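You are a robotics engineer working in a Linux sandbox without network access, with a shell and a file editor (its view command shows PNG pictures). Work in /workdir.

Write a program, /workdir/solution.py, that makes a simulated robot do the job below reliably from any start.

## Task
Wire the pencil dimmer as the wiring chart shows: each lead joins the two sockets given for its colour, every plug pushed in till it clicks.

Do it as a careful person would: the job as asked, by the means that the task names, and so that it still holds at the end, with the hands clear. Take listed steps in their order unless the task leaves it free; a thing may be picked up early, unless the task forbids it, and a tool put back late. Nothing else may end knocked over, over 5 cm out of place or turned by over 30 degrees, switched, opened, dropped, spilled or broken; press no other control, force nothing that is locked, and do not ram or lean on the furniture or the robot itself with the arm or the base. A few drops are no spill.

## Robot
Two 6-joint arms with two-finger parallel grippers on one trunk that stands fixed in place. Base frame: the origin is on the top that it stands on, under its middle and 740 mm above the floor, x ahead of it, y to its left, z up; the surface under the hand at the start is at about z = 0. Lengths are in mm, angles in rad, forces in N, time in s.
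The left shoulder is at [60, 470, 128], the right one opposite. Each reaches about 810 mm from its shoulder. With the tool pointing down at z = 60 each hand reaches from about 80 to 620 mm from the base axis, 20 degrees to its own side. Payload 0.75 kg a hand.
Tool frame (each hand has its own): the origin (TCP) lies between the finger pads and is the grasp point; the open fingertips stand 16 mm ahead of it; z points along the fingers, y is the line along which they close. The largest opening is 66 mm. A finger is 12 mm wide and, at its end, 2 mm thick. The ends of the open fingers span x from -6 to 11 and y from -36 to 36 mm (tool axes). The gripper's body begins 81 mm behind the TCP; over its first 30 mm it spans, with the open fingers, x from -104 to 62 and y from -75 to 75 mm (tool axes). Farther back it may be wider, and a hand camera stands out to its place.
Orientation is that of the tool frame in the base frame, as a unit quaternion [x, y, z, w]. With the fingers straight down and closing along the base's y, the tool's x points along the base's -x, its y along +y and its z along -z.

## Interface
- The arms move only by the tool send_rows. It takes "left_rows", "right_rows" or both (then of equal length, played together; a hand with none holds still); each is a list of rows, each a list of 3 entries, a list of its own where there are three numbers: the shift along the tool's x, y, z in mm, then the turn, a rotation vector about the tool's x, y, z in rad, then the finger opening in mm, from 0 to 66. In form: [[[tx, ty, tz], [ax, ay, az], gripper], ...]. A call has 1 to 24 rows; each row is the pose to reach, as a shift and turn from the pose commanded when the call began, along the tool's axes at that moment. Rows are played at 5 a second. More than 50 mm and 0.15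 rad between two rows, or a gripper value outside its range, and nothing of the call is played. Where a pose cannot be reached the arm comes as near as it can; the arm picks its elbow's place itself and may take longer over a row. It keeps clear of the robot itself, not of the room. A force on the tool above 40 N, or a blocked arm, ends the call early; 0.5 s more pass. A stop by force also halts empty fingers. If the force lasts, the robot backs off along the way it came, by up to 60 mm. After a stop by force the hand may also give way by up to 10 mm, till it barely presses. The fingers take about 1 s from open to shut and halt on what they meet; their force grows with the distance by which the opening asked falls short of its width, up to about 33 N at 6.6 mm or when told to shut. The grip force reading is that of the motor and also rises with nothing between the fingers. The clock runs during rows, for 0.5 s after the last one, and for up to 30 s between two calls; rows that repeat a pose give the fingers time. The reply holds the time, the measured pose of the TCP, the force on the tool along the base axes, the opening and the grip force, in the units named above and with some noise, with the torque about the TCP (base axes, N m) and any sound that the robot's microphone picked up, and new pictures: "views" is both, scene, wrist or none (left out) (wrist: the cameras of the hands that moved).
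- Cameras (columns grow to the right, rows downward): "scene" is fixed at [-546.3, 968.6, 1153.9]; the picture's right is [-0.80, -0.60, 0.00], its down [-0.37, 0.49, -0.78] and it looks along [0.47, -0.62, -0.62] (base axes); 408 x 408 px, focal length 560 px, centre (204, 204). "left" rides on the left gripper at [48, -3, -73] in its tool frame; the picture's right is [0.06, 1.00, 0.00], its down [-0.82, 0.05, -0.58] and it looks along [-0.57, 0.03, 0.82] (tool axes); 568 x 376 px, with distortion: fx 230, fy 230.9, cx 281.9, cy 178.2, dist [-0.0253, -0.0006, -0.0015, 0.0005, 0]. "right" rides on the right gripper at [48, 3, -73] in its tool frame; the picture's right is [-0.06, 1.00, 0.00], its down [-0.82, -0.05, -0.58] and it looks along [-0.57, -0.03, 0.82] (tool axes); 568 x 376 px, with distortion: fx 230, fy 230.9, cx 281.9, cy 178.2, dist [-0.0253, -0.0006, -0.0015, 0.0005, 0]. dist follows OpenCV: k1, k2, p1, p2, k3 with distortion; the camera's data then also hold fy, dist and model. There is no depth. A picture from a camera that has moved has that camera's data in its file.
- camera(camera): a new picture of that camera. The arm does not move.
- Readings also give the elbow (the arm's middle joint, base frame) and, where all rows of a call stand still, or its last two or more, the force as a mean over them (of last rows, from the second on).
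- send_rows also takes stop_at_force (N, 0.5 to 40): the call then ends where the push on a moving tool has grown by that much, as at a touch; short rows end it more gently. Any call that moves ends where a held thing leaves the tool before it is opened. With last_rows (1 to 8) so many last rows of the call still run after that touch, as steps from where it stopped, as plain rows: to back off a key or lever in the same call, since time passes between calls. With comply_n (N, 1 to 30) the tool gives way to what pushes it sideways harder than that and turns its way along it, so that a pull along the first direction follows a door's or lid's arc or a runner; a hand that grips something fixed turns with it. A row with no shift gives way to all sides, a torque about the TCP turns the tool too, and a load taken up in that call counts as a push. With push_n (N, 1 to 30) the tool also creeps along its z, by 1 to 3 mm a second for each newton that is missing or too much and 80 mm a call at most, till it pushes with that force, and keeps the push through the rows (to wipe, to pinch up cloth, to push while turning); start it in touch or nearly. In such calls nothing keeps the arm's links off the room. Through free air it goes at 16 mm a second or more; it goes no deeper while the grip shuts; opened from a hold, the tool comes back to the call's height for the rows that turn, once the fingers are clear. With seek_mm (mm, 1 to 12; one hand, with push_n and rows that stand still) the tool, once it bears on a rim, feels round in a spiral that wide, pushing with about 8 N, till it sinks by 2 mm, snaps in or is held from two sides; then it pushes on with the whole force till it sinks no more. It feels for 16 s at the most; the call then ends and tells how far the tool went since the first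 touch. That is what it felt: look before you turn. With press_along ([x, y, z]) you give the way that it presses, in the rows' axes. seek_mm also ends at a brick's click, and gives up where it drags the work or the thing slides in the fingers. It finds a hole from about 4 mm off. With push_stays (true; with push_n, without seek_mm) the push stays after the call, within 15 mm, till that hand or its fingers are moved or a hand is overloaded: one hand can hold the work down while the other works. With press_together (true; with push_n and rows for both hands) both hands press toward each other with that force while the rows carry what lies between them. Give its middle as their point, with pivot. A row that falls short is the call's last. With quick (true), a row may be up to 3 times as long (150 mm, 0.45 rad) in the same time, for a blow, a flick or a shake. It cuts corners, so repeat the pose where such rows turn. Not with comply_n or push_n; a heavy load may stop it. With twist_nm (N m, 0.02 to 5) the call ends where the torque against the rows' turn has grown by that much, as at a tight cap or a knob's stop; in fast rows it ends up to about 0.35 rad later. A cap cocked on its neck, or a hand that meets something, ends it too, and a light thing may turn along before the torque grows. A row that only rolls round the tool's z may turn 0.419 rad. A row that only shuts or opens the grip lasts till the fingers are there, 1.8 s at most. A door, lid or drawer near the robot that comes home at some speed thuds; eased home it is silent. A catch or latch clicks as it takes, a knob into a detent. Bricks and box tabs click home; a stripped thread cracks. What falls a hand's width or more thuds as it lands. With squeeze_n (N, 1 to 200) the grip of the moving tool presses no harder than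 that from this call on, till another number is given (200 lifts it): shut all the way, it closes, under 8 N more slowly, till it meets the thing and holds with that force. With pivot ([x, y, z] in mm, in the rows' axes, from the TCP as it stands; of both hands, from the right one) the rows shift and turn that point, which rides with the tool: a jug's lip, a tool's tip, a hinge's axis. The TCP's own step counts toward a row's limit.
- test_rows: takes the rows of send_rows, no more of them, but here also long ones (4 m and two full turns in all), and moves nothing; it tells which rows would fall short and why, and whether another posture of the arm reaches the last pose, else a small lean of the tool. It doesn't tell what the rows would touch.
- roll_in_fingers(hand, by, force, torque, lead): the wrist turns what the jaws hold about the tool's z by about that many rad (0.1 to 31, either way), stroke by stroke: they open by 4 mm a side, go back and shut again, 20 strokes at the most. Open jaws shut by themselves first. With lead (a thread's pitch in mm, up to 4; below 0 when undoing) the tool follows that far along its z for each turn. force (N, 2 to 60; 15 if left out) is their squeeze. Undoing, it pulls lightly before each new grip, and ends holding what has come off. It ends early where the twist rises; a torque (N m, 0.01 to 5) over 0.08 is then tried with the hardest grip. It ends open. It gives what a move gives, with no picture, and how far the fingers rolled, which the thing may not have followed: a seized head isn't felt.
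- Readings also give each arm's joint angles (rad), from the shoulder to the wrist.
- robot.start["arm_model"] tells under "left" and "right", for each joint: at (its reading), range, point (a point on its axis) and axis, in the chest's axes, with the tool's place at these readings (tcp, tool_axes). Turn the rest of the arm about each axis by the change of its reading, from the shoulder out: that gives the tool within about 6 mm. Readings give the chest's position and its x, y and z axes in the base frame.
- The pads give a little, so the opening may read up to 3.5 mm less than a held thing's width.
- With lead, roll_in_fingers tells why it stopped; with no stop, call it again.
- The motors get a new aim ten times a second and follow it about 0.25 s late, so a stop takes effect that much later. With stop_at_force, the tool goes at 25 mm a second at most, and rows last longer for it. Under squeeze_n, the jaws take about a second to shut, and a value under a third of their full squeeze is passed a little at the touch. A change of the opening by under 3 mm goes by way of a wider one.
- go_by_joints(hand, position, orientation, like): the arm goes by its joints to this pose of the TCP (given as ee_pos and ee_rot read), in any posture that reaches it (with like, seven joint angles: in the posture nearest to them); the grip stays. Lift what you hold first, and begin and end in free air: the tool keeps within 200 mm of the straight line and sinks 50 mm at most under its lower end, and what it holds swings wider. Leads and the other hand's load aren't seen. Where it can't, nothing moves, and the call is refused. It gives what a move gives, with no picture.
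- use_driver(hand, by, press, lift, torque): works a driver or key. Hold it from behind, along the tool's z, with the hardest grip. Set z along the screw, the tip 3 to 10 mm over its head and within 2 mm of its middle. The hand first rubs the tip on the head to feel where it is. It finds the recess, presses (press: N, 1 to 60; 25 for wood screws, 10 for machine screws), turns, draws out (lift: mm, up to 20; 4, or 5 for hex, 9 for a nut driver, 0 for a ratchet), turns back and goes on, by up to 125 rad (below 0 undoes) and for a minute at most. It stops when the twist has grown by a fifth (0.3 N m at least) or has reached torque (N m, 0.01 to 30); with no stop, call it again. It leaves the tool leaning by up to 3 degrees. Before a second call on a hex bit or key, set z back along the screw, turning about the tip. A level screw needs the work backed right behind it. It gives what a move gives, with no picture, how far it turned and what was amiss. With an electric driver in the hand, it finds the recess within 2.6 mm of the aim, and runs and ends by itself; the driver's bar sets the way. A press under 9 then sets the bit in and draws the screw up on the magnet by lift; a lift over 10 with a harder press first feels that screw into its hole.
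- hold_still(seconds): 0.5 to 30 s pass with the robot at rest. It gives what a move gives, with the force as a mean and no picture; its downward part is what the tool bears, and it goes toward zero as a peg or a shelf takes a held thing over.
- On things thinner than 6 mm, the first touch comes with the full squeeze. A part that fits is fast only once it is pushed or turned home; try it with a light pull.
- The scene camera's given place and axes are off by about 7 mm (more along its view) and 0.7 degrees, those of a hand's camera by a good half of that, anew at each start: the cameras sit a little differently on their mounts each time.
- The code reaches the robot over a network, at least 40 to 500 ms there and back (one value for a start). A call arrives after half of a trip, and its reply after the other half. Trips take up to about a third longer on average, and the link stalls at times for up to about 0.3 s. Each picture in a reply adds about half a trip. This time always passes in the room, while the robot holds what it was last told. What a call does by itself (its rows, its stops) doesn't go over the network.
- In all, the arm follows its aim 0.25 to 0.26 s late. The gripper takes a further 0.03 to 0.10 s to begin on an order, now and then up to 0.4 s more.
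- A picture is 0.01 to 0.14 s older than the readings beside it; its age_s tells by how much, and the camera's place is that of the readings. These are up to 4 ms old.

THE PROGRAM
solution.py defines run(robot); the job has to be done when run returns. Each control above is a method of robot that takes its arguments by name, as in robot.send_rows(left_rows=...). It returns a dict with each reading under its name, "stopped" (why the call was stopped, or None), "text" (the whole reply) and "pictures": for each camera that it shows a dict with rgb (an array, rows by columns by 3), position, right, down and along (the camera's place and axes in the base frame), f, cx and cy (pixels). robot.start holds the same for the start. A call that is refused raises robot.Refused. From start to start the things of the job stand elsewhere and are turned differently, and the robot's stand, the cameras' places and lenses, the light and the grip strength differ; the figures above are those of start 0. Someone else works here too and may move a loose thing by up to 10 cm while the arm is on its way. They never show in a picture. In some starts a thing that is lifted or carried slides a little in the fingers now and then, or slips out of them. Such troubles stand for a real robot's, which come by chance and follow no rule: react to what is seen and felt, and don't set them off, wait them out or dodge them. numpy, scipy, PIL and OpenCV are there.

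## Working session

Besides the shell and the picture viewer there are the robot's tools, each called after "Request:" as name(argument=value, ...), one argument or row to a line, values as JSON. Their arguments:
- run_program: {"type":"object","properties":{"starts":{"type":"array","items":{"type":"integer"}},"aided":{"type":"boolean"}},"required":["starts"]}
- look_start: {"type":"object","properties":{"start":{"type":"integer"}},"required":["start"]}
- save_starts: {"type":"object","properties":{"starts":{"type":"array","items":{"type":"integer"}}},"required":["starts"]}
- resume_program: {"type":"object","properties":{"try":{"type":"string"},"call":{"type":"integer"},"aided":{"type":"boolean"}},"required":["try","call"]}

Start 0 reads:
time_s: 0.0
left_ee_pos: [340.9, 96.9, 229.7]
left_ee_rot: [0.001, 1.0, 0.004, -0.003]
left_force: [-0.8, 1.0, -0.7]
left_wrist_torque: [0.02, -0.03, -0.01]
left_grip_width: 65.9
left_gripper_force: 0.0
left_joint angles: [0.925, 0.407, 0.0, 0.998, 0.002, 1.747, 0.923]
left_elbow: [164.0, 332.0, 380.0]
right_ee_pos: [328.7, -132.5, 228.9]
right_ee_rot: [0.0, 1.0, -0.006, -0.004]
right_force: [-0.1, -0.3, -1.3]
right_wrist_torque: [0.06, -0.03, 0.01]
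right_grip_width: 65.9
right_gripper_force: 0.1
right_joint angles: [0.899, 0.264, 0.0, 1.22, 0.0, 1.674, 0.897]
right_elbow: [143.8, -364.1, 402.0]
chest position: [0.2, -0.3, 128.1]
chest axes: [[1.0, 0.0, 0.0], [0.0, 1.0, 0.0], [0.0, 0.0, 1.0]]
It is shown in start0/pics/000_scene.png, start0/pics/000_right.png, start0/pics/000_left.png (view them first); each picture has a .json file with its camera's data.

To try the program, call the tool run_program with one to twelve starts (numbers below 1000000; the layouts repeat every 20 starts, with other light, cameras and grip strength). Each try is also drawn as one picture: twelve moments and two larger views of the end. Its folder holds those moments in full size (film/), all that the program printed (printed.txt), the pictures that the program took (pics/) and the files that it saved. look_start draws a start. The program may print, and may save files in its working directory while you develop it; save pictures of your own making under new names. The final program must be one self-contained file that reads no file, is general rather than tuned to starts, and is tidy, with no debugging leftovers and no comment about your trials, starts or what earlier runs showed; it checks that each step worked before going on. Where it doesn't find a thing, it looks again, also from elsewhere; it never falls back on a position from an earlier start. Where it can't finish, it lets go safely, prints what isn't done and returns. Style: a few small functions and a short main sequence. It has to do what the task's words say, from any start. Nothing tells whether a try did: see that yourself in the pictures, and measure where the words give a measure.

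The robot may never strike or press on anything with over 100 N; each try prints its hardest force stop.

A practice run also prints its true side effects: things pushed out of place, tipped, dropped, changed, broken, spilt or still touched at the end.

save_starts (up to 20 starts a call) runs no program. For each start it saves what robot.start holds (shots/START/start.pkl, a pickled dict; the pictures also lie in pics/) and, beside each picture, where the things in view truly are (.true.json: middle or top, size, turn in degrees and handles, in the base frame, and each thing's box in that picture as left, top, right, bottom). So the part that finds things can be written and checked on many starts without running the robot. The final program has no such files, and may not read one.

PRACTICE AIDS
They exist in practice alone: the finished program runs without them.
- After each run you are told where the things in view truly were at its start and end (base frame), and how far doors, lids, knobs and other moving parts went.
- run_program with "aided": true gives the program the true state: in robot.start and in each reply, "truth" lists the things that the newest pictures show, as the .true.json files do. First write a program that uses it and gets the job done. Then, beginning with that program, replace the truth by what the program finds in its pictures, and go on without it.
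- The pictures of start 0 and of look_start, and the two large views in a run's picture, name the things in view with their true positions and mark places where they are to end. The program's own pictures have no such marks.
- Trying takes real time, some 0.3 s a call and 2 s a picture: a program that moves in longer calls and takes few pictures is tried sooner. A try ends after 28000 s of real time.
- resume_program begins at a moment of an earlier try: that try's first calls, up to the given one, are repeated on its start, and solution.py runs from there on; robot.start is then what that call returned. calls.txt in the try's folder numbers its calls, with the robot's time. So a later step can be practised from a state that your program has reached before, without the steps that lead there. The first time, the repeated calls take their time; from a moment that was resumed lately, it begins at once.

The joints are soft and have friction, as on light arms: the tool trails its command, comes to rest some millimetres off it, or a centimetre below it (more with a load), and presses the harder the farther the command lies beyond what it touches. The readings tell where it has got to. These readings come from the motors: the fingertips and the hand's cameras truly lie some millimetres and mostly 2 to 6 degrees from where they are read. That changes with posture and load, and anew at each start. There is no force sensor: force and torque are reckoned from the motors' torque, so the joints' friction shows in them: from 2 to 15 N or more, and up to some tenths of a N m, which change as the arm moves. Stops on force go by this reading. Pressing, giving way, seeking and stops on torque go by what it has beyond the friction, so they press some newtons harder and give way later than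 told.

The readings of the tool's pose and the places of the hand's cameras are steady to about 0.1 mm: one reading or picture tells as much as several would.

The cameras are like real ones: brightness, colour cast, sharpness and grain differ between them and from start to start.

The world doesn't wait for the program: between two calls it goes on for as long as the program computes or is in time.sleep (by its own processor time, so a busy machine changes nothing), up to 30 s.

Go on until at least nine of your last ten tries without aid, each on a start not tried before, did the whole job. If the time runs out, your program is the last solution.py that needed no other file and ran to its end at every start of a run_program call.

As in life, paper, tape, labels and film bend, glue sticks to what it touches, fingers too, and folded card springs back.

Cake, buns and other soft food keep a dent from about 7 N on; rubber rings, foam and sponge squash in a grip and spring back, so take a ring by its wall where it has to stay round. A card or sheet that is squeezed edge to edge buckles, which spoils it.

```bash
cd /workdir && ls -laR . | head -50 && cat start0/pics/*.json
```

```text
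.:
total 16
drwxr-xr-x  4 agent agent 4096 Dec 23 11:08 .
drwxr-xr-x 22 root  root  4096 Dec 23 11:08 ..
drwxr-xr-x  2 agent agent 4096 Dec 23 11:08 pics
drwxr-xr-x  3 agent agent 4096 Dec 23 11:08 start0

./pics:
total 8
drwxr-xr-x 2 agent agent 4096 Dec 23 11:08 .
drwxr-xr-x 4 agent agent 4096 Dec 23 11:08 ..

./start0:
total 12
drwxr-xr-x 3 agent agent 4096 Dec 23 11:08 .
drwxr-xr-x 4 agent agent 4096 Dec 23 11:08 ..
drwxr-xr-x 2 agent agent 4096 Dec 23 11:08 pics

./start0/pics:
total 852
drwxr-xr-x 2 agent agent   4096 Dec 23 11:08 .
drwxr-xr-x 3 agent agent   4096 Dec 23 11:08 ..
-rw-r--r-- 1 agent agent    273 Jan  1  1970 000_left.json
-rw-r--r-- 1 agent agent 287604 Jan  1  1970 000_left.png
-rw-r--r-- 1 agent agent    276 Jan  1  1970 000_right.json
-rw-r--r-- 1 agent agent 300894 Jan  1  1970 000_right.png
-rw-r--r-- 1 agent agent    197 Jan  1  1970 000_scene.json
-rw-r--r-- 1 agent agent 254361 Jan  1  1970 000_scene.png
{"position": [294.4, 93.2, 303.2], "right": [-0.0595, 0.9981, 0.0095], "down": [0.8208, 0.0435, 0.5695], "along": [0.568, 0.0417, -0.8219], "f": 230.0, "cx": 281.9, "cy": 178.2, "fy": 230.9, "dist": [-0.0253, -0.0006, -0.0015, 0.0005, 0], "model": "radial", "age_s": 0.032}{"position": [282.4, -128.5, 302.3], "right": [0.0579, 0.9983, -0.011], "down": [0.8219, -0.0413, 0.5682], "along": [0.5667, -0.0419, -0.8228], "f": 230.0, "cx": 281.9, "cy": 178.2, "fy": 230.9, "dist": [-0.0253, -0.0006, -0.0015, 0.0005, 0], "model": "radial", "age_s": 0.03}{"position": [-546.3, 968.6, 1153.9], "right": [-0.7972, -0.6037, 0.0], "down": [-0.3748, 0.495, -0.7839], "along": [0.4732, -0.6249, -0.6209], "f": 560.5, "cx": 204.0, "cy": 204.0, "age_s": 0.037}
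```

View /workdir/start0/pics/000_scene.png

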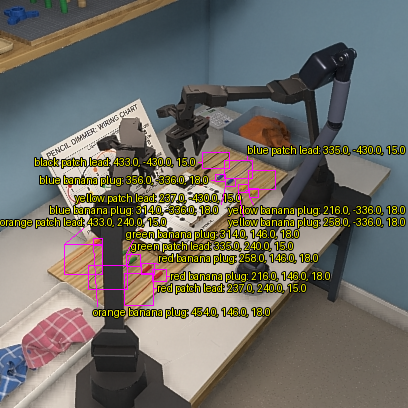

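View /workdir/start0/pics/000_right.png

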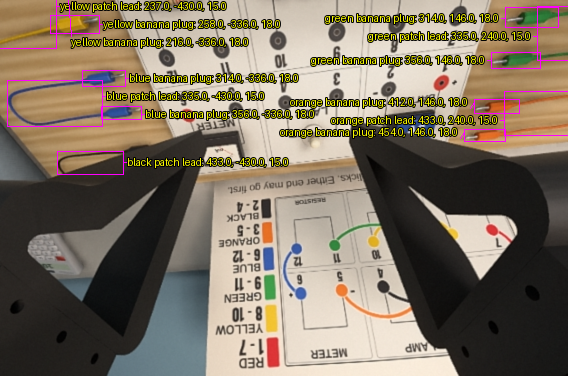

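View /workdir/start0/pics/000_left.png

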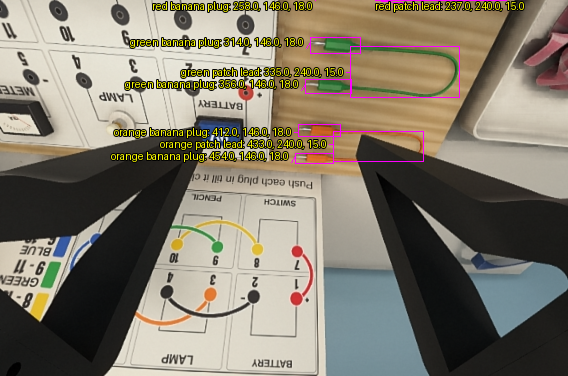

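Request:
save_starts(
  starts=[0,1,2,3,4,5,6,7,8,9,10,11,12,13,14,15,16,17,18,19],
)

```text
shots/0: start.pkl, pics/000_scene.true.json, pics/000_right.true.json, pics/000_left.true.json
shots/1: start.pkl, pics/000_scene.true.json, pics/000_right.true.json, pics/000_left.true.json
shots/2: start.pkl, pics/000_scene.true.json, pics/000_right.true.json, pics/000_left.true.json
shots/3: start.pkl, pics/000_scene.true.json, pics/000_right.true.json, pics/000_left.true.json
shots/4: start.pkl, pics/000_scene.true.json, pics/000_right.true.json, pics/000_left.true.json
shots/5: start.pkl, pics/000_scene.true.json, pics/000_right.true.json, pics/000_left.true.json
shots/6: start.pkl, pics/000_scene.true.json, pics/000_right.true.json, pics/000_left.true.json
shots/7: start.pkl, pics/000_scene.true.json, pics/000_right.true.json, pics/000_left.true.json
shots/8: start.pkl, pics/000_scene.true.json, pics/000_right.true.json, pics/000_left.true.json
shots/9: start.pkl, pics/000_scene.true.json, pics/000_right.true.json, pics/000_left.true.json
shots/10: start.pkl, pics/000_scene.true.json, pics/000_right.true.json, pics/000_left.true.json
shots/11: start.pkl, pics/000_scene.true.json, pics/000_right.true.json, pics/000_left.true.json
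shots/12: start.pkl, pics/000_scene.true.json, pics/000_right.true.json, pics/000_left.true.json
shots/13: start.pkl, pics/000_scene.true.json, pics/000_right.true.json, pics/000_left.true.json
shots/14: start.pkl, pics/000_scene.true.json, pics/000_right.true.json, pics/000_left.true.json
shots/15: start.pkl, pics/000_scene.true.json, pics/000_right.true.json, pics/000_left.true.json
shots/16: start.pkl, pics/000_scene.true.json, pics/000_right.true.json, pics/000_left.true.json
shots/17: start.pkl, pics/000_scene.true.json, pics/000_right.true.json, pics/000_left.true.json
shots/18: start.pkl, pics/000_scene.true.json, pics/000_right.true.json, pics/000_left.true.json
shots/19: start.pkl, pics/000_scene.true.json, pics/000_right.true.json, pics/000_left.true.json
```

Request:
look_start(
  start=1,
)

```text
time_s: 0.0
left_ee_pos: [326.8, 136.0, 229.7]
left_ee_rot: [0.0, 1.0, 0.004, -0.004]
left_force: [-0.7, -0.2, -1.5]
left_wrist_torque: [-0.02, -0.03, 0.04]
left_grip_width: 65.9
left_gripper_force: 0.0
left_joint angles: [0.895, 0.246, 0.0, 1.243, 0.002, 1.665, 0.895]
left_elbow: [142.1, 368.1, 405.0]
right_ee_pos: [329.1, -131.5, 229.5]
right_ee_rot: [-0.001, 1.0, -0.005, -0.003]
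right_force: [-1.3, 0.1, -0.8]
right_wrist_torque: [0.0, -0.01, 0.0]
right_grip_width: 65.9
right_gripper_force: 0.1
right_joint angles: [0.899, 0.265, 0.0, 1.215, 0.0, 1.674, 0.897]
right_elbow: [144.9, -363.0, 402.0]
chest position: [0.0, 0.1, 128.0]
chest axes: [[1.0, 0.0, 0.0], [0.0, 1.0, 0.0], [0.0, 0.0, 1.0]]
pictures: runs/002_start1/pics/000_scene.png, runs/002_start1/pics/000_right.png, runs/002_start1/pics/000_left.png
```

```bash
cd /workdir && ls -R shots/0 runs; cat shots/0/pics/000_scene.true.json; echo; python3 -c "
import pickle
d=pickle.load(open('shots/0/start.pkl','rb'))
for k,v in d.items():
    if k!='pictures': print(k,':',v)
for k,v in d['pictures'].items():
    print(k,{a:(b if a!='rgb' else b.shape) for a,b in v.items()})
"; nproc; free -g; python3 -c "import cv2,scipy,numpy,PIL,sys;print(cv2.__version__,scipy.__version__,numpy.__version__,PIL.__version__,sys.version)"; pip list 2>/dev/null
```

```text
runs:
002_start1

runs/002_start1:
pics

runs/002_start1/pics:
000_left.json
000_left.png
000_right.json
000_right.png
000_scene.json
000_scene.png

shots/0:
pics
start.pkl

shots/0/pics:
000_left.json
000_left.png
000_left.true.json
000_right.json
000_right.png
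000_right.true.json
000_scene.json
000_scene.png
000_scene.true.json
{"time_s": 0.0, "things": [{"name": "red patch lead", "centre": [237.0, 240.0, 15.0], "corners": [[222.0, 291.0, 14.0], [216.0, 173.0, 18.0], [258.0, 173.0, 18.0], [253.0, 291.0, 14.0]], "top_z": 18.0, "box": [124, 273, 153, 305]}, {"name": "red banana plug", "centre": [216.0, 146.0, 18.0], "size": [12.0, 12.0, 51.0], "yaw": 178.0, "tilt": 90, "foot_top_z": [12.0, 24.0], "box": [152, 269, 166, 281]}, {"name": "red banana plug", "centre": [258.0, 146.0, 18.0], "size": [12.0, 12.0, 51.0], "yaw": 178.0, "tilt": 90, "foot_top_z": [12.0, 24.0], "box": [141, 263, 154, 274]}, {"name": "yellow patch lead", "centre": [237.0, -430.0, 15.0], "corners": [[216.0, -363.0, 18.0], [222.0, -481.0, 14.0], [253.0, -481.0, 14.0], [258.0, -363.0, 18.0]], "top_z": 18.0, "box": [248, 170, 275, 189]}, {"name": "yellow banana plug", "centre": [216.0, -336.0, 18.0], "size": [12.0, 12.0, 51.0], "yaw": 178.0, "tilt": 90, "foot_top_z": [12.0, 24.0], "box": [249, 188, 258, 197]}, {"name": "yellow banana plug", "centre": [258.0, -336.0, 18.0], "size": [12.0, 12.0, 51.0], "yaw": 178.0, "tilt": 90, "foot_top_z": [12.0, 24.0], "box": [238, 184, 248, 192]}, {"name": "green patch lead", "centre": [335.0, 240.0, 15.0], "corners": [[320.0, 291.0, 14.0], [314.0, 173.0, 18.0], [356.0, 173.0, 18.0], [351.0, 291.0, 14.0]], "top_z": 18.0, "box": [88, 265, 127, 289]}, {"name": "green banana plug", "centre": [314.0, 146.0, 18.0], "size": [12.0, 12.0, 51.0], "yaw": 178.0, "tilt": 90, "foot_top_z": [12.0, 24.0], "box": [126, 254, 140, 266]}, {"name": "green banana plug", "centre": [356.0, 146.0, 18.0], "size": [12.0, 12.0, 51.0], "yaw": 178.0, "tilt": 90, "foot_top_z": [12.0, 24.0]}, {"name": "blue patch lead", "centre": [335.0, -430.0, 15.0], "corners":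 [[314.0, -363.0, 18.0], [319.0, -481.0, 14.0], [351.0, -481.0, 14.0], [356.0, -363.0, 18.0]], "top_z": 18.0, "box": [224, 160, 252, 178]}, {"name": "blue banana plug", "centre": [314.0, -336.0, 18.0], "size": [12.0, 12.0, 51.0], "yaw": 178.0, "tilt": 90, "foot_top_z": [12.0, 24.0], "box": [225, 178, 235, 186]}, {"name": "blue banana plug", "centre": [356.0, -336.0, 18.0], "size": [12.0, 12.0, 51.0], "yaw": 178.0, "tilt": 90, "foot_top_z": [12.0, 24.0], "box": [215, 174, 225, 181]}, {"name": "orange patch lead", "centre": [433.0, 240.0, 15.0], "corners": [[417.0, 291.0, 14.0], [412.0, 173.0, 18.0], [454.0, 173.0, 18.0], [448.0, 291.0, 14.0]], "top_z": 18.0, "box": [64, 244, 102, 274]}, {"name": "orange banana plug", "centre": [412.0, 146.0, 18.0], "size": [12.0, 12.0, 51.0], "yaw": 178.0, "tilt": 90, "foot_top_z": [12.0, 24.0]}, {"name": "orange banana plug", "centre": [454.0, 146.0, 18.0], "size": [12.0, 12.0, 51.0], "yaw": 178.0, "tilt": 90, "foot_top_z": [12.0, 24.0], "box": [93, 238, 102, 245]}, {"name": "black patch lead", "centre": [433.0, -430.0, 15.0], "corners": [[412.0, -363.0, 18.0], [417.0, -481.0, 14.0], [448.0, -481.0, 14.0], [454.0, -363.0, 18.0]], "top_z": 18.0, "box": [202, 152, 229, 168]}]}
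stopped : None
text : time_s: 0.0
left_ee_pos: [340.9, 96.9, 229.7]
left_ee_rot: [0.001, 1.0, 0.004, -0.003]
left_force: [-0.8, 1.0, -0.7]
left_wrist_torque: [0.02, -0.03, -0.01]
left_grip_width: 65.9
left_gripper_force: 0.0
left_joint angles: [0.925, 0.407, 0.0, 0.998, 0.002, 1.747, 0.923]
left_elbow: [164.0, 332.0, 380.0]
right_ee_pos: [328.7, -132.5, 228.9]
right_ee_rot: [0.0, 1.0, -0.006, -0.004]
right_force: [-0.1, -0.3, -1.3]
right_wrist_torque: [0.06, -0.03, 0.01]
right_grip_width: 65.9
right_gripper_force: 0.1
right_joint angles: [0.899, 0.264, 0.0, 1.22, 0.0, 1.674, 0.897]
right_elbow: [143.8, -364.1, 402.0]
chest position: [0.2, -0.3, 128.1]
chest axes: [[1.0, 0.0, 0.0], [0.0, 1.0, 0.0], [0.0, 0.0, 1.0]]
time_s : 0.0
left_ee_pos : [340.9, 96.9, 229.7]
left_ee_rot : [0.001, 1.0, 0.004, -0.003]
left_force : [-0.8, 1.0, -0.7]
left_wrist_torque : [0.02, -0.03, -0.01]
left_grip_width : 65.9
left_gripper_force : 0.0
left_joint angles : [0.925, 0.407, 0.0, 0.998, 0.002, 1.747, 0.923]
left_elbow : [164.0, 332.0, 380.0]
right_ee_pos : [328.7, -132.5, 228.9]
right_ee_rot : [0.0, 1.0, -0.006, -0.004]
right_force : [-0.1, -0.3, -1.3]
right_wrist_torque : [0.06, -0.03, 0.01]
right_grip_width : 65.9
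right_gripper_force : 0.1
right_joint angles : [0.899, 0.264, 0.0, 1.22, 0.0, 1.674, 0.897]
right_elbow : [143.8, -364.1, 402.0]
chest position : [0.2, -0.3, 128.1]
chest axes : [[1.0, 0.0, 0.0], [0.0, 1.0, 0.0], [0.0, 0.0, 1.0]]
arm_model : {'left': {'at': [0.9245, 0.40666, 0.0, 0.9985, 0.0014, 1.74742, 0.92293], 'range': [[-3.05433, 3.05433], [-1.81514, 1.22173], [0.0, 0.0], [0.03491, 3.10669], [-3.05433, 3.05433], [-1.8326, 2.19911], [-3.05433, 3.05433]], 'point': [[60.0, 470.0, -48.0], [60.0, 470.0, 0.0], [60.0, 470.0, 0.0], [164.4, 331.6, 252.0], [283.2, 174.1, 285.0], [342.6, 95.4, 301.5], [341.8, 96.2, 196.7]], 'axis': [[0.0, 0.0, -1.0], [0.7983, 0.6023, 0.0], [0.0, 0.0, 0.0], [0.7983, 0.6023, 0.0], [-0.594, 0.7874, -0.1648], [0.7984, 0.6021, -0.0014], [0.0077, -0.0079, 0.9999]], 'slides': [False, False, False, False, False, False, False], 'tcp': [341.1, 97.0, 101.7], 'tool_axes': [[-1.0, 0.001, 0.0069], [0.001, 1.0, 0.0079], [-0.0069, 0.0079, -0.9999]]}, 'right': {'at': [0.89867, 0.26302, 0.0, 1.22016, 0.0, 1.67342, 0.89692], 'range': [[-3.05433, 3.05433], [-1.81514, 1.22173], [0.0, 0.0], [0.03491, 3.10669], [-3.05433, 3.05433], [-1.8326, 2.19911], [-3.05433, 3.05433]], 'point': [[60.0, -470.0, -48.0], [60.0, -470.0, 0.0], [60.0, -470.0, 0.0], [144.4, -364.0, 274.2], [268.4, -208.1, 291.7], [330.4, -130.1, 300.5], [329.5, -131.4, 195.8]], 'axis': [[0.0, 0.0, 1.0], [-0.7825, 0.6226, 0.0], [0.0, 0.0, 0.0], [-0.7825, 0.6226, 0.0], [0.6203, 0.7795, 0.0875], [-0.7825, 0.6226, -0.0001], [-0.0093, -0.0118, -0.9999]], 'slides': [False, False, False, False, False, False, False], 'tcp': [328.7, -132.5, 100.8], 'tool_axes': [[-1.0, -0.0008, 0.0085], [-0.0009, 0.9999, -0.0118], [-0.0085, -0.0118, -0.9999]]}}
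scene {'position': array([-546.3,  968.6, 1153.9]), 'right': array([-0.7972, -0.6037,  0.    ]), 'down': array([-0.3748,  0.495 , -0.7839]), 'along': array([ 0.4732, -0.6249, -0.6209]), 'f': 560.5, 'cx': 204.0, 'cy': 204.0, 'age_s': 0.037, 'rgb': (408, 408, 3)}
right {'position': array([ 282.4, -128.5,  302.3]), 'right': array([ 0.0579,  0.9983, -0.011 ]), 'down': array([ 0.8219, -0.0413,  0.5682]), 'along': array([ 0.5667, -0.0419, -0.8228]), 'f': 230.0, 'cx': 281.9, 'cy': 178.2, 'fy': 230.9, 'dist': array([-0.0253, -0.0006, -0.0015,  0.0005,  0.    ]), 'model': 'radial', 'age_s': 0.03, 'rgb': (376, 568, 3)}
left {'position': array([294.4,  93.2, 303.2]), 'right': array([-0.0595,  0.9981,  0.0095]), 'down': array([0.8208, 0.0435, 0.5695]), 'along': array([ 0.568 ,  0.0417, -0.8219]), 'f': 230.0, 'cx': 281.9, 'cy': 178.2, 'fy': 230.9, 'dist': array([-0.0253, -0.0006, -0.0015,  0.0005,  0.    ]), 'model': 'radial', 'age_s': 0.032, 'rgb': (376, 568, 3)}
2
               total        used        free      shared  buff/cache   available
Mem:               3           0           3           0           0           3
Swap:              0           0           0
4.12.0 1.16.1 2.3.5 12.3.0 3.13.15 (main, Aug  5 2026, 12:25:43) [GCC 15.3.0]
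```

```bash
cd /workdir && mkdir -p tmp && cat > tmp/mont.py <<'E'
import pickle,cv2,numpy as np
def load(s): return pickle.load(open(f'/workdir/shots/{s}/start.pkl','rb'))
for cam,n,cols in (('scene',20,4),):
    ims=[load(s)['pictures'][cam]['rgb'].copy() for s in range(n)]
    for i,im in enumerate(ims): cv2.putText(im,str(i),(5,20),0,0.7,(255,255,0),2)
    rows=[np.hstack(ims[i:i+cols]) for i in range(0,n,cols)]
    cv2.imwrite(f'/workdir/tmp/{cam}_a.png',np.vstack(rows[:3])[...,::-1])
    cv2.imwrite(f'/workdir/tmp/{cam}_b.png',np.vstack(rows[3:])[...,::-1])
for k in range(0,20,4):
    rows=[]
    for s in range(k,k+4):
        d=load(s)
        im=np.hstack([d['pictures'][c]['rgb'][::-1,::-1] for c in ('left','right')]).copy()
        cv2.putText(im,str(s),(5,20),0,0.7,(255,255,0),2)
        rows.append(im)
    cv2.imwrite(f'/workdir/tmp/w_{k}.png',np.vstack(rows)[...,::-1])
im=load(0)['pictures']['scene']['rgb']
cv2.imwrite('/workdir/tmp/s0.png',cv2.resize(im,None,fx=3,fy=3,interpolation=cv2.INTER_CUBIC)[...,::-1])
E
python3 tmp/mont.py
```

```text
(no output)
```

View /workdir/tmp/scene_a.png

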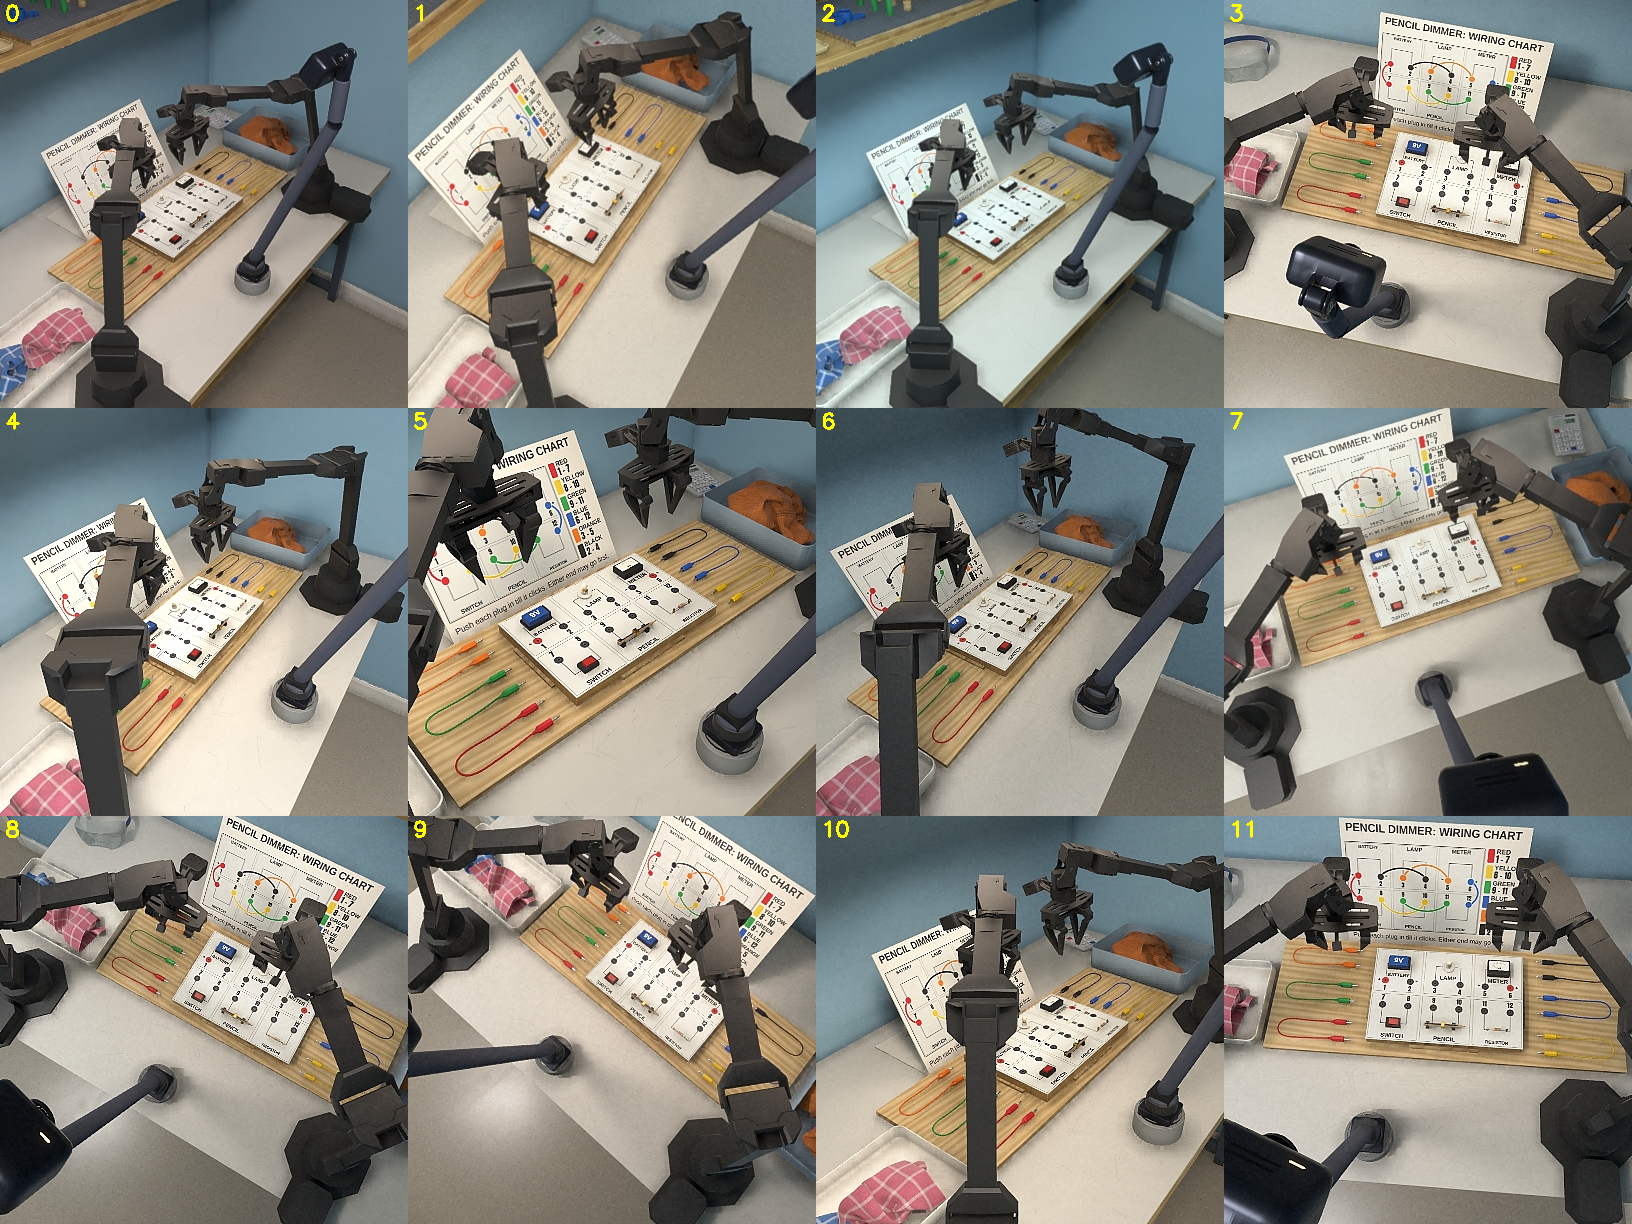

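View /workdir/tmp/s0.png

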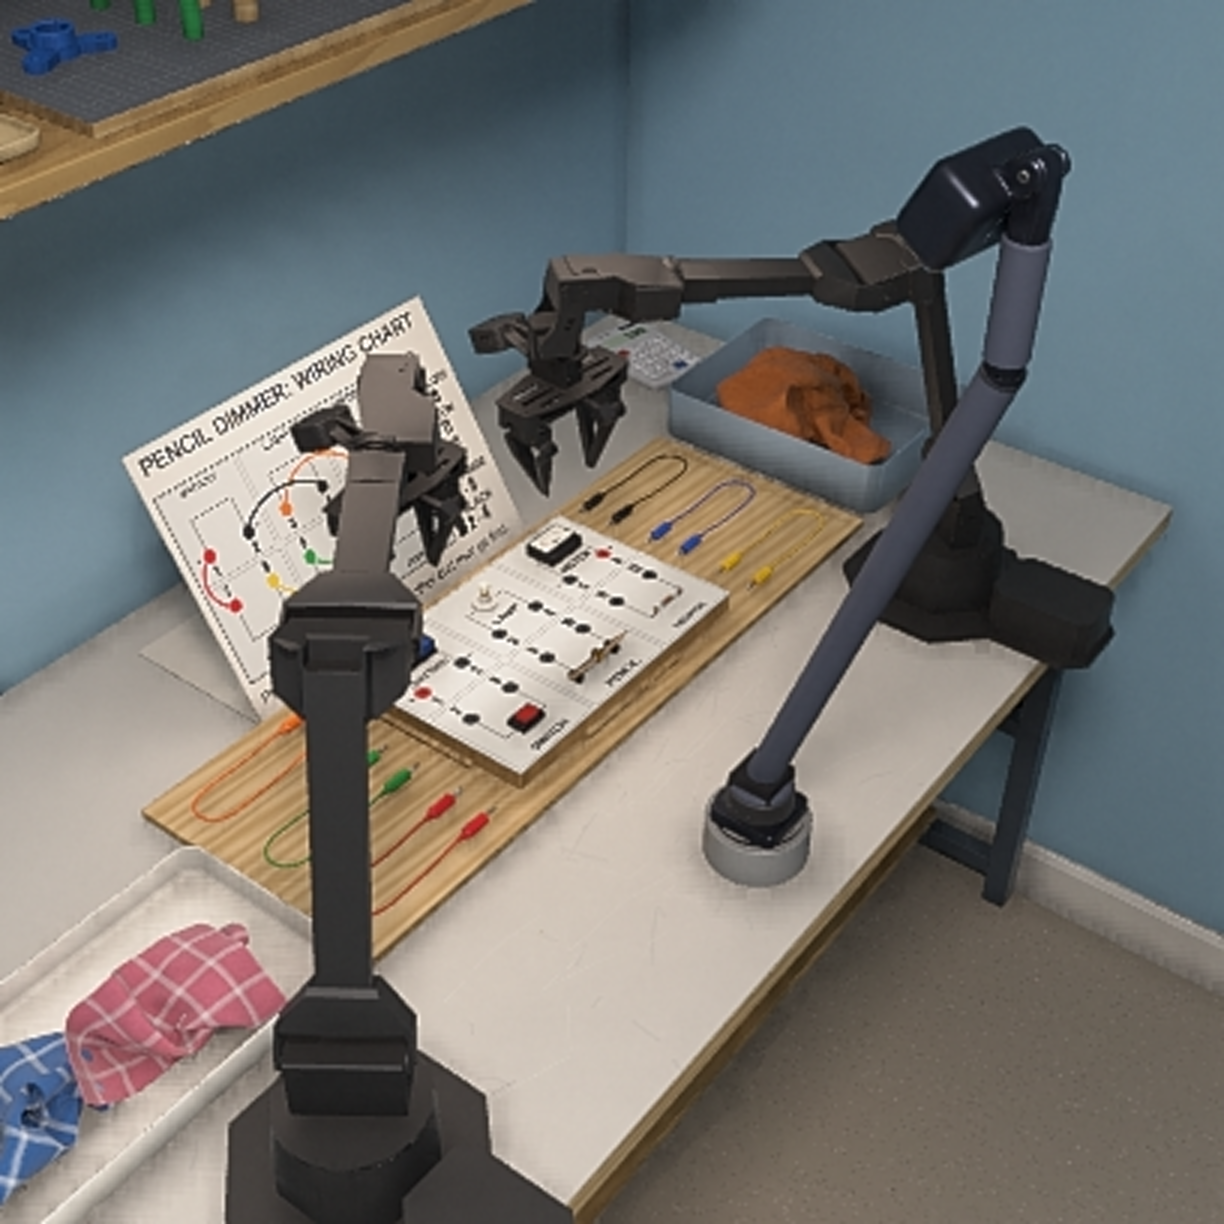

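View /workdir/tmp/w_0.png

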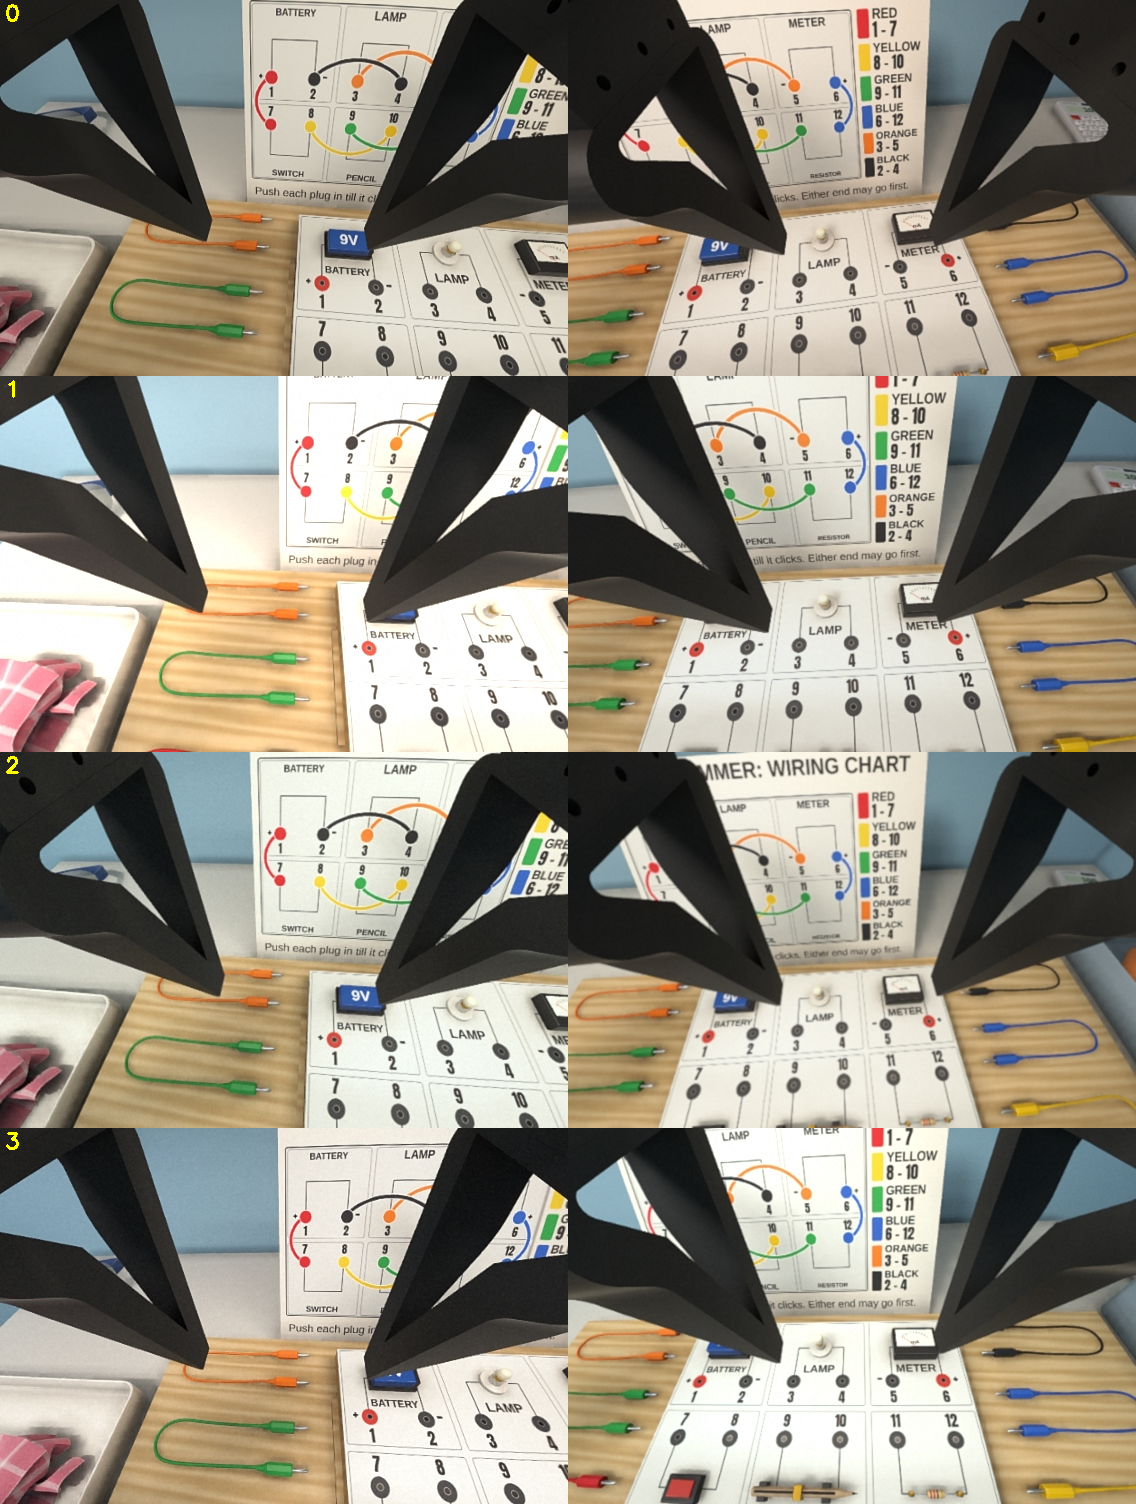

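```bash
cd /workdir && cat > tmp/info.py <<'E'
import pickle,cv2,numpy as np,json,glob
from scipy.spatial.transform import Rotation as R
np.set_printoptions(precision=2,suppress=True,linewidth=200)
def load(s): return pickle.load(open(f'/workdir/shots/{s}/start.pkl','rb'))
names=set()
for s in range(20):
    d=load(s)
    th={}
    for f in glob.glob(f'shots/{s}/pics/*.true.json'):
        for t in json.load(open(f))['things']:
            names.add(t['name'])
            if 'plug' in t['name']: th[(t['name'].split()[0],tuple(int(v) for v in t['centre']))]=t['yaw']
    print(s,' '.join(f"{k[0][:3]}{k[1][:2]}".replace(' ','') for k,v in sorted(th.items())), set(th.values()), set(k[1][2] for k in th))
print(names)
for s in range(20):
    d=load(s)
    o=f'{s} '
    for h in ('left','right'):
        p=d['pictures'][h]; Rt=R.from_quat(d[h+'_ee_rot']).as_matrix()
        o+=f"| {p['rgb'].shape[:2]} f{p['f']:.0f} k{p['dist'][0]:.2f} {np.round(Rt.T@(p['position']-d[h+'_ee_pos']))} {Rt.T@p['along']}"
    print(o)
ims=[]
for s in range(4,20):
    im=load(s)['pictures']['right']['rgb'][::-1,::-1][:230,40:440].copy()
    cv2.putText(im,str(s),(5,20),0,0.7,(255,255,0),2); ims.append(im)
cv2.imwrite('tmp/charts.png',np.vstack([np.hstack(ims[i:i+4]) for i in range(0,16,4)])[...,::-1])
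E
python3 tmp/info.py
```

```text
0 blu(314,-336) blu(356,-336) gre(314,146) gre(356,146) ora(412,146) ora(454,146) red(216,146) red(258,146) yel(216,-336) yel(258,-336) {178.0} {18}
1 blu(307,-337) blu(349,-337) gre(308,146) gre(350,146) ora(406,146) ora(448,146) red(210,146) red(252,146) yel(209,-337) yel(251,-337) {178.0} {18}
2 blu(314,-336) blu(356,-336) gre(314,147) gre(356,147) ora(412,147) ora(454,147) red(216,147) red(258,147) yel(216,-336) yel(258,-336) {178.0} {18}
3 blu(307,-338) blu(349,-339) gre(315,144) gre(357,144) ora(413,143) ora(455,142) red(217,146) red(259,145) yel(209,-337) yel(251,-338) {177.0} {18}
4 blu(314,-336) blu(356,-336) gre(314,146) gre(356,146) ora(412,146) ora(454,146) red(216,146) red(258,146) yel(216,-336) yel(258,-336) {178.0} {18}
5 blu(314,-286) blu(356,-286) gre(314,196) gre(356,196) ora(412,196) ora(454,196) red(216,196) red(258,196) yel(216,-286) yel(258,-286) {178.0} {18}
6 blu(314,-386) blu(356,-386) gre(314,96) gre(356,96) ora(412,96) ora(454,96) red(216,96) red(258,96) yel(216,-386) yel(258,-386) {178.0} {18}
7 blu(306,-341) blu(348,-341) gre(306,142) gre(348,142) ora(404,142) ora(446,142) red(208,142) red(250,142) yel(208,-341) yel(250,-341) {178.0} {18}
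8 blu(314,-336) blu(356,-336) gre(314,146) gre(356,146) ora(412,146) ora(454,146) red(216,146) red(258,146) yel(216,-336) yel(258,-336) {178.0} {18}
9 blu(314,-336) blu(356,-336) gre(314,147) gre(356,147) ora(412,147) ora(454,147) red(216,147) red(258,147) yel(216,-336) yel(258,-336) {178.0} {18}
10 blu(314,-336) blu(356,-336) gre(314,146) gre(356,146) ora(412,146) ora(454,146) red(216,146) red(258,146) yel(216,-336) yel(258,-336) {178.0} {18}
11 blu(314,-386) blu(356,-386) gre(314,97) gre(356,97) ora(412,97) ora(454,97) red(216,97) red(258,97) yel(216,-386) yel(258,-386) {178.0} {18}
12 blu(314,-336) blu(356,-336) gre(314,147) gre(356,147) ora(412,147) ora(454,147) red(216,147) red(258,147) yel(216,-336) yel(258,-336) {178.0} {18}
13 blu(314,-336) blu(356,-336) gre(314,146) gre(356,146) ora(412,146) ora(454,146) red(216,146) red(258,146) yel(216,-336) yel(258,-336) {178.0} {18}
14 blu(303,-338) blu(345,-339) gre(305,145) gre(347,144) ora(403,144) ora(445,144) red(207,145) red(249,145) yel(205,-338) yel(247,-338) {178.0} {18}
15 bla(409,-341) bla(451,-341) blu(311,-340) blu(353,-340) gre(313,143) gre(355,143) ora(411,142) ora(453,142) red(257,143) yel(255,-340) {178.0} {18}
16 bla(412,-336) blu(314,-336) blu(356,-336) gre(314,147) gre(356,147) ora(412,147) ora(454,147) red(258,147) yel(258,-336) {178.0} {18}
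17 blu(314,-336) blu(356,-336) gre(314,146) gre(356,146) ora(412,146) ora(454,146) red(216,146) red(258,146) yel(216,-336) yel(258,-336) {178.0} {18}
18 blu(314,-336) blu(356,-336) gre(314,146) gre(356,146) ora(412,146) ora(454,146) red(216,146) red(258,146) yel(216,-336) yel(258,-336) {178.0} {18}
19 blu(314,-386) blu(356,-386) gre(314,97) gre(356,97) ora(412,97) ora(454,97) red(216,97) red(258,97) yel(216,-386) yel(258,-386) {178.0} {18}
{'orange banana plug', 'orange patch lead', 'dimmer panel', 'red patch lead', 'black banana plug', 'blue banana plug', 'green banana plug', 'red banana plug', 'black patch lead', 'yellow patch lead', 'yellow banana plug', 'blue patch lead', 'green patch lead'}
0 | (376, 568) f230 k-0.03 [ 47.  -3. -73.] [-0.57  0.04  0.82]| (376, 568) f230 k-0.03 [ 47.   3. -73.] [-0.57 -0.03  0.82]
1 | (376, 568) f230 k-0.03 [ 48.  -3. -73.] [-0.57  0.03  0.82]| (376, 568) f230 k-0.03 [ 47.   2. -73.] [-0.57 -0.04  0.82]
2 | (376, 568) f230 k-0.03 [ 48.  -3. -73.] [-0.57  0.03  0.82]| (376, 568) f230 k-0.03 [ 49.   2. -73.] [-0.58 -0.04  0.82]
3 | (376, 568) f230 k-0.03 [ 47.  -4. -73.] [-0.58  0.03  0.82]| (376, 568) f230 k-0.03 [ 47.   3. -73.] [-0.57 -0.03  0.82]
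4 | (376, 568) f230 k-0.03 [ 48.  -2. -73.] [-0.58  0.03  0.82]| (376, 568) f230 k-0.03 [ 49.   3. -73.] [-0.57 -0.04  0.82]
5 | (376, 568) f230 k-0.03 [ 48.  -4. -73.] [-0.57  0.03  0.82]| (376, 568) f230 k-0.03 [ 48.   2. -73.] [-0.58 -0.03  0.82]
6 | (376, 568) f230 k-0.03 [ 48.  -3. -73.] [-0.57  0.04  0.82]| (376, 568) f230 k-0.03 [ 47.   2. -73.] [-0.58 -0.04  0.82]
7 | (376, 568) f230 k-0.03 [ 47.  -3. -73.] [-0.57  0.04  0.82]| (376, 568) f230 k-0.03 [ 47.   4. -73.] [-0.57 -0.03  0.82]
8 | (376, 568) f230 k-0.03 [ 48.  -3. -73.] [-0.57  0.04  0.82]| (376, 568) f230 k-0.03 [ 48.   2. -73.] [-0.57 -0.03  0.82]
9 | (376, 568) f230 k-0.03 [ 48.  -2. -73.] [-0.57  0.03  0.82]| (376, 568) f230 k-0.03 [ 49.   3. -73.] [-0.57 -0.03  0.82]
10 | (376, 568) f230 k-0.03 [ 49.  -3. -73.] [-0.57  0.03  0.82]| (376, 568) f230 k-0.03 [ 49.   2. -73.] [-0.57 -0.04  0.82]
11 | (376, 568) f230 k-0.03 [ 48.  -4. -73.] [-0.57  0.03  0.82]| (376, 568) f230 k-0.03 [ 47.   2. -73.] [-0.57 -0.04  0.82]
12 | (376, 568) f230 k-0.03 [ 48.  -3. -73.] [-0.57  0.04  0.82]| (376, 568) f230 k-0.03 [ 49.   2. -73.] [-0.57 -0.03  0.82]
13 | (376, 568) f230 k-0.03 [ 47.  -3. -73.] [-0.57  0.04  0.82]| (376, 568) f230 k-0.03 [ 47.   3. -73.] [-0.57 -0.03  0.82]
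14 | (376, 568) f230 k-0.03 [ 47.  -3. -73.] [-0.57  0.04  0.82]| (376, 568) f230 k-0.03 [ 48.   4. -73.] [-0.57 -0.03  0.82]
15 | (376, 568) f230 k-0.03 [ 47.  -3. -73.] [-0.57  0.03  0.82]| (376, 568) f230 k-0.03 [ 47.   3. -73.] [-0.57 -0.04  0.82]
16 | (376, 568) f230 k-0.03 [ 48.  -3. -73.] [-0.57  0.03  0.82]| (376, 568) f230 k-0.03 [ 47.   2. -73.] [-0.57 -0.04  0.82]
17 | (376, 568) f230 k-0.03 [ 49.  -3. -73.] [-0.57  0.03  0.82]| (376, 568) f230 k-0.03 [ 49.   2. -73.] [-0.58 -0.03  0.82]
18 | (376, 568) f230 k-0.03 [ 48.  -4. -73.] [-0.57  0.04  0.82]| (376, 568) f230 k-0.03 [ 47.   2. -73.] [-0.57 -0.03  0.82]
19 | (376, 568) f230 k-0.03 [ 48.  -2. -73.] [-0.57  0.03  0.82]| (376, 568) f230 k-0.03 [ 48.   4. -73.] [-0.57 -0.04  0.82]
```

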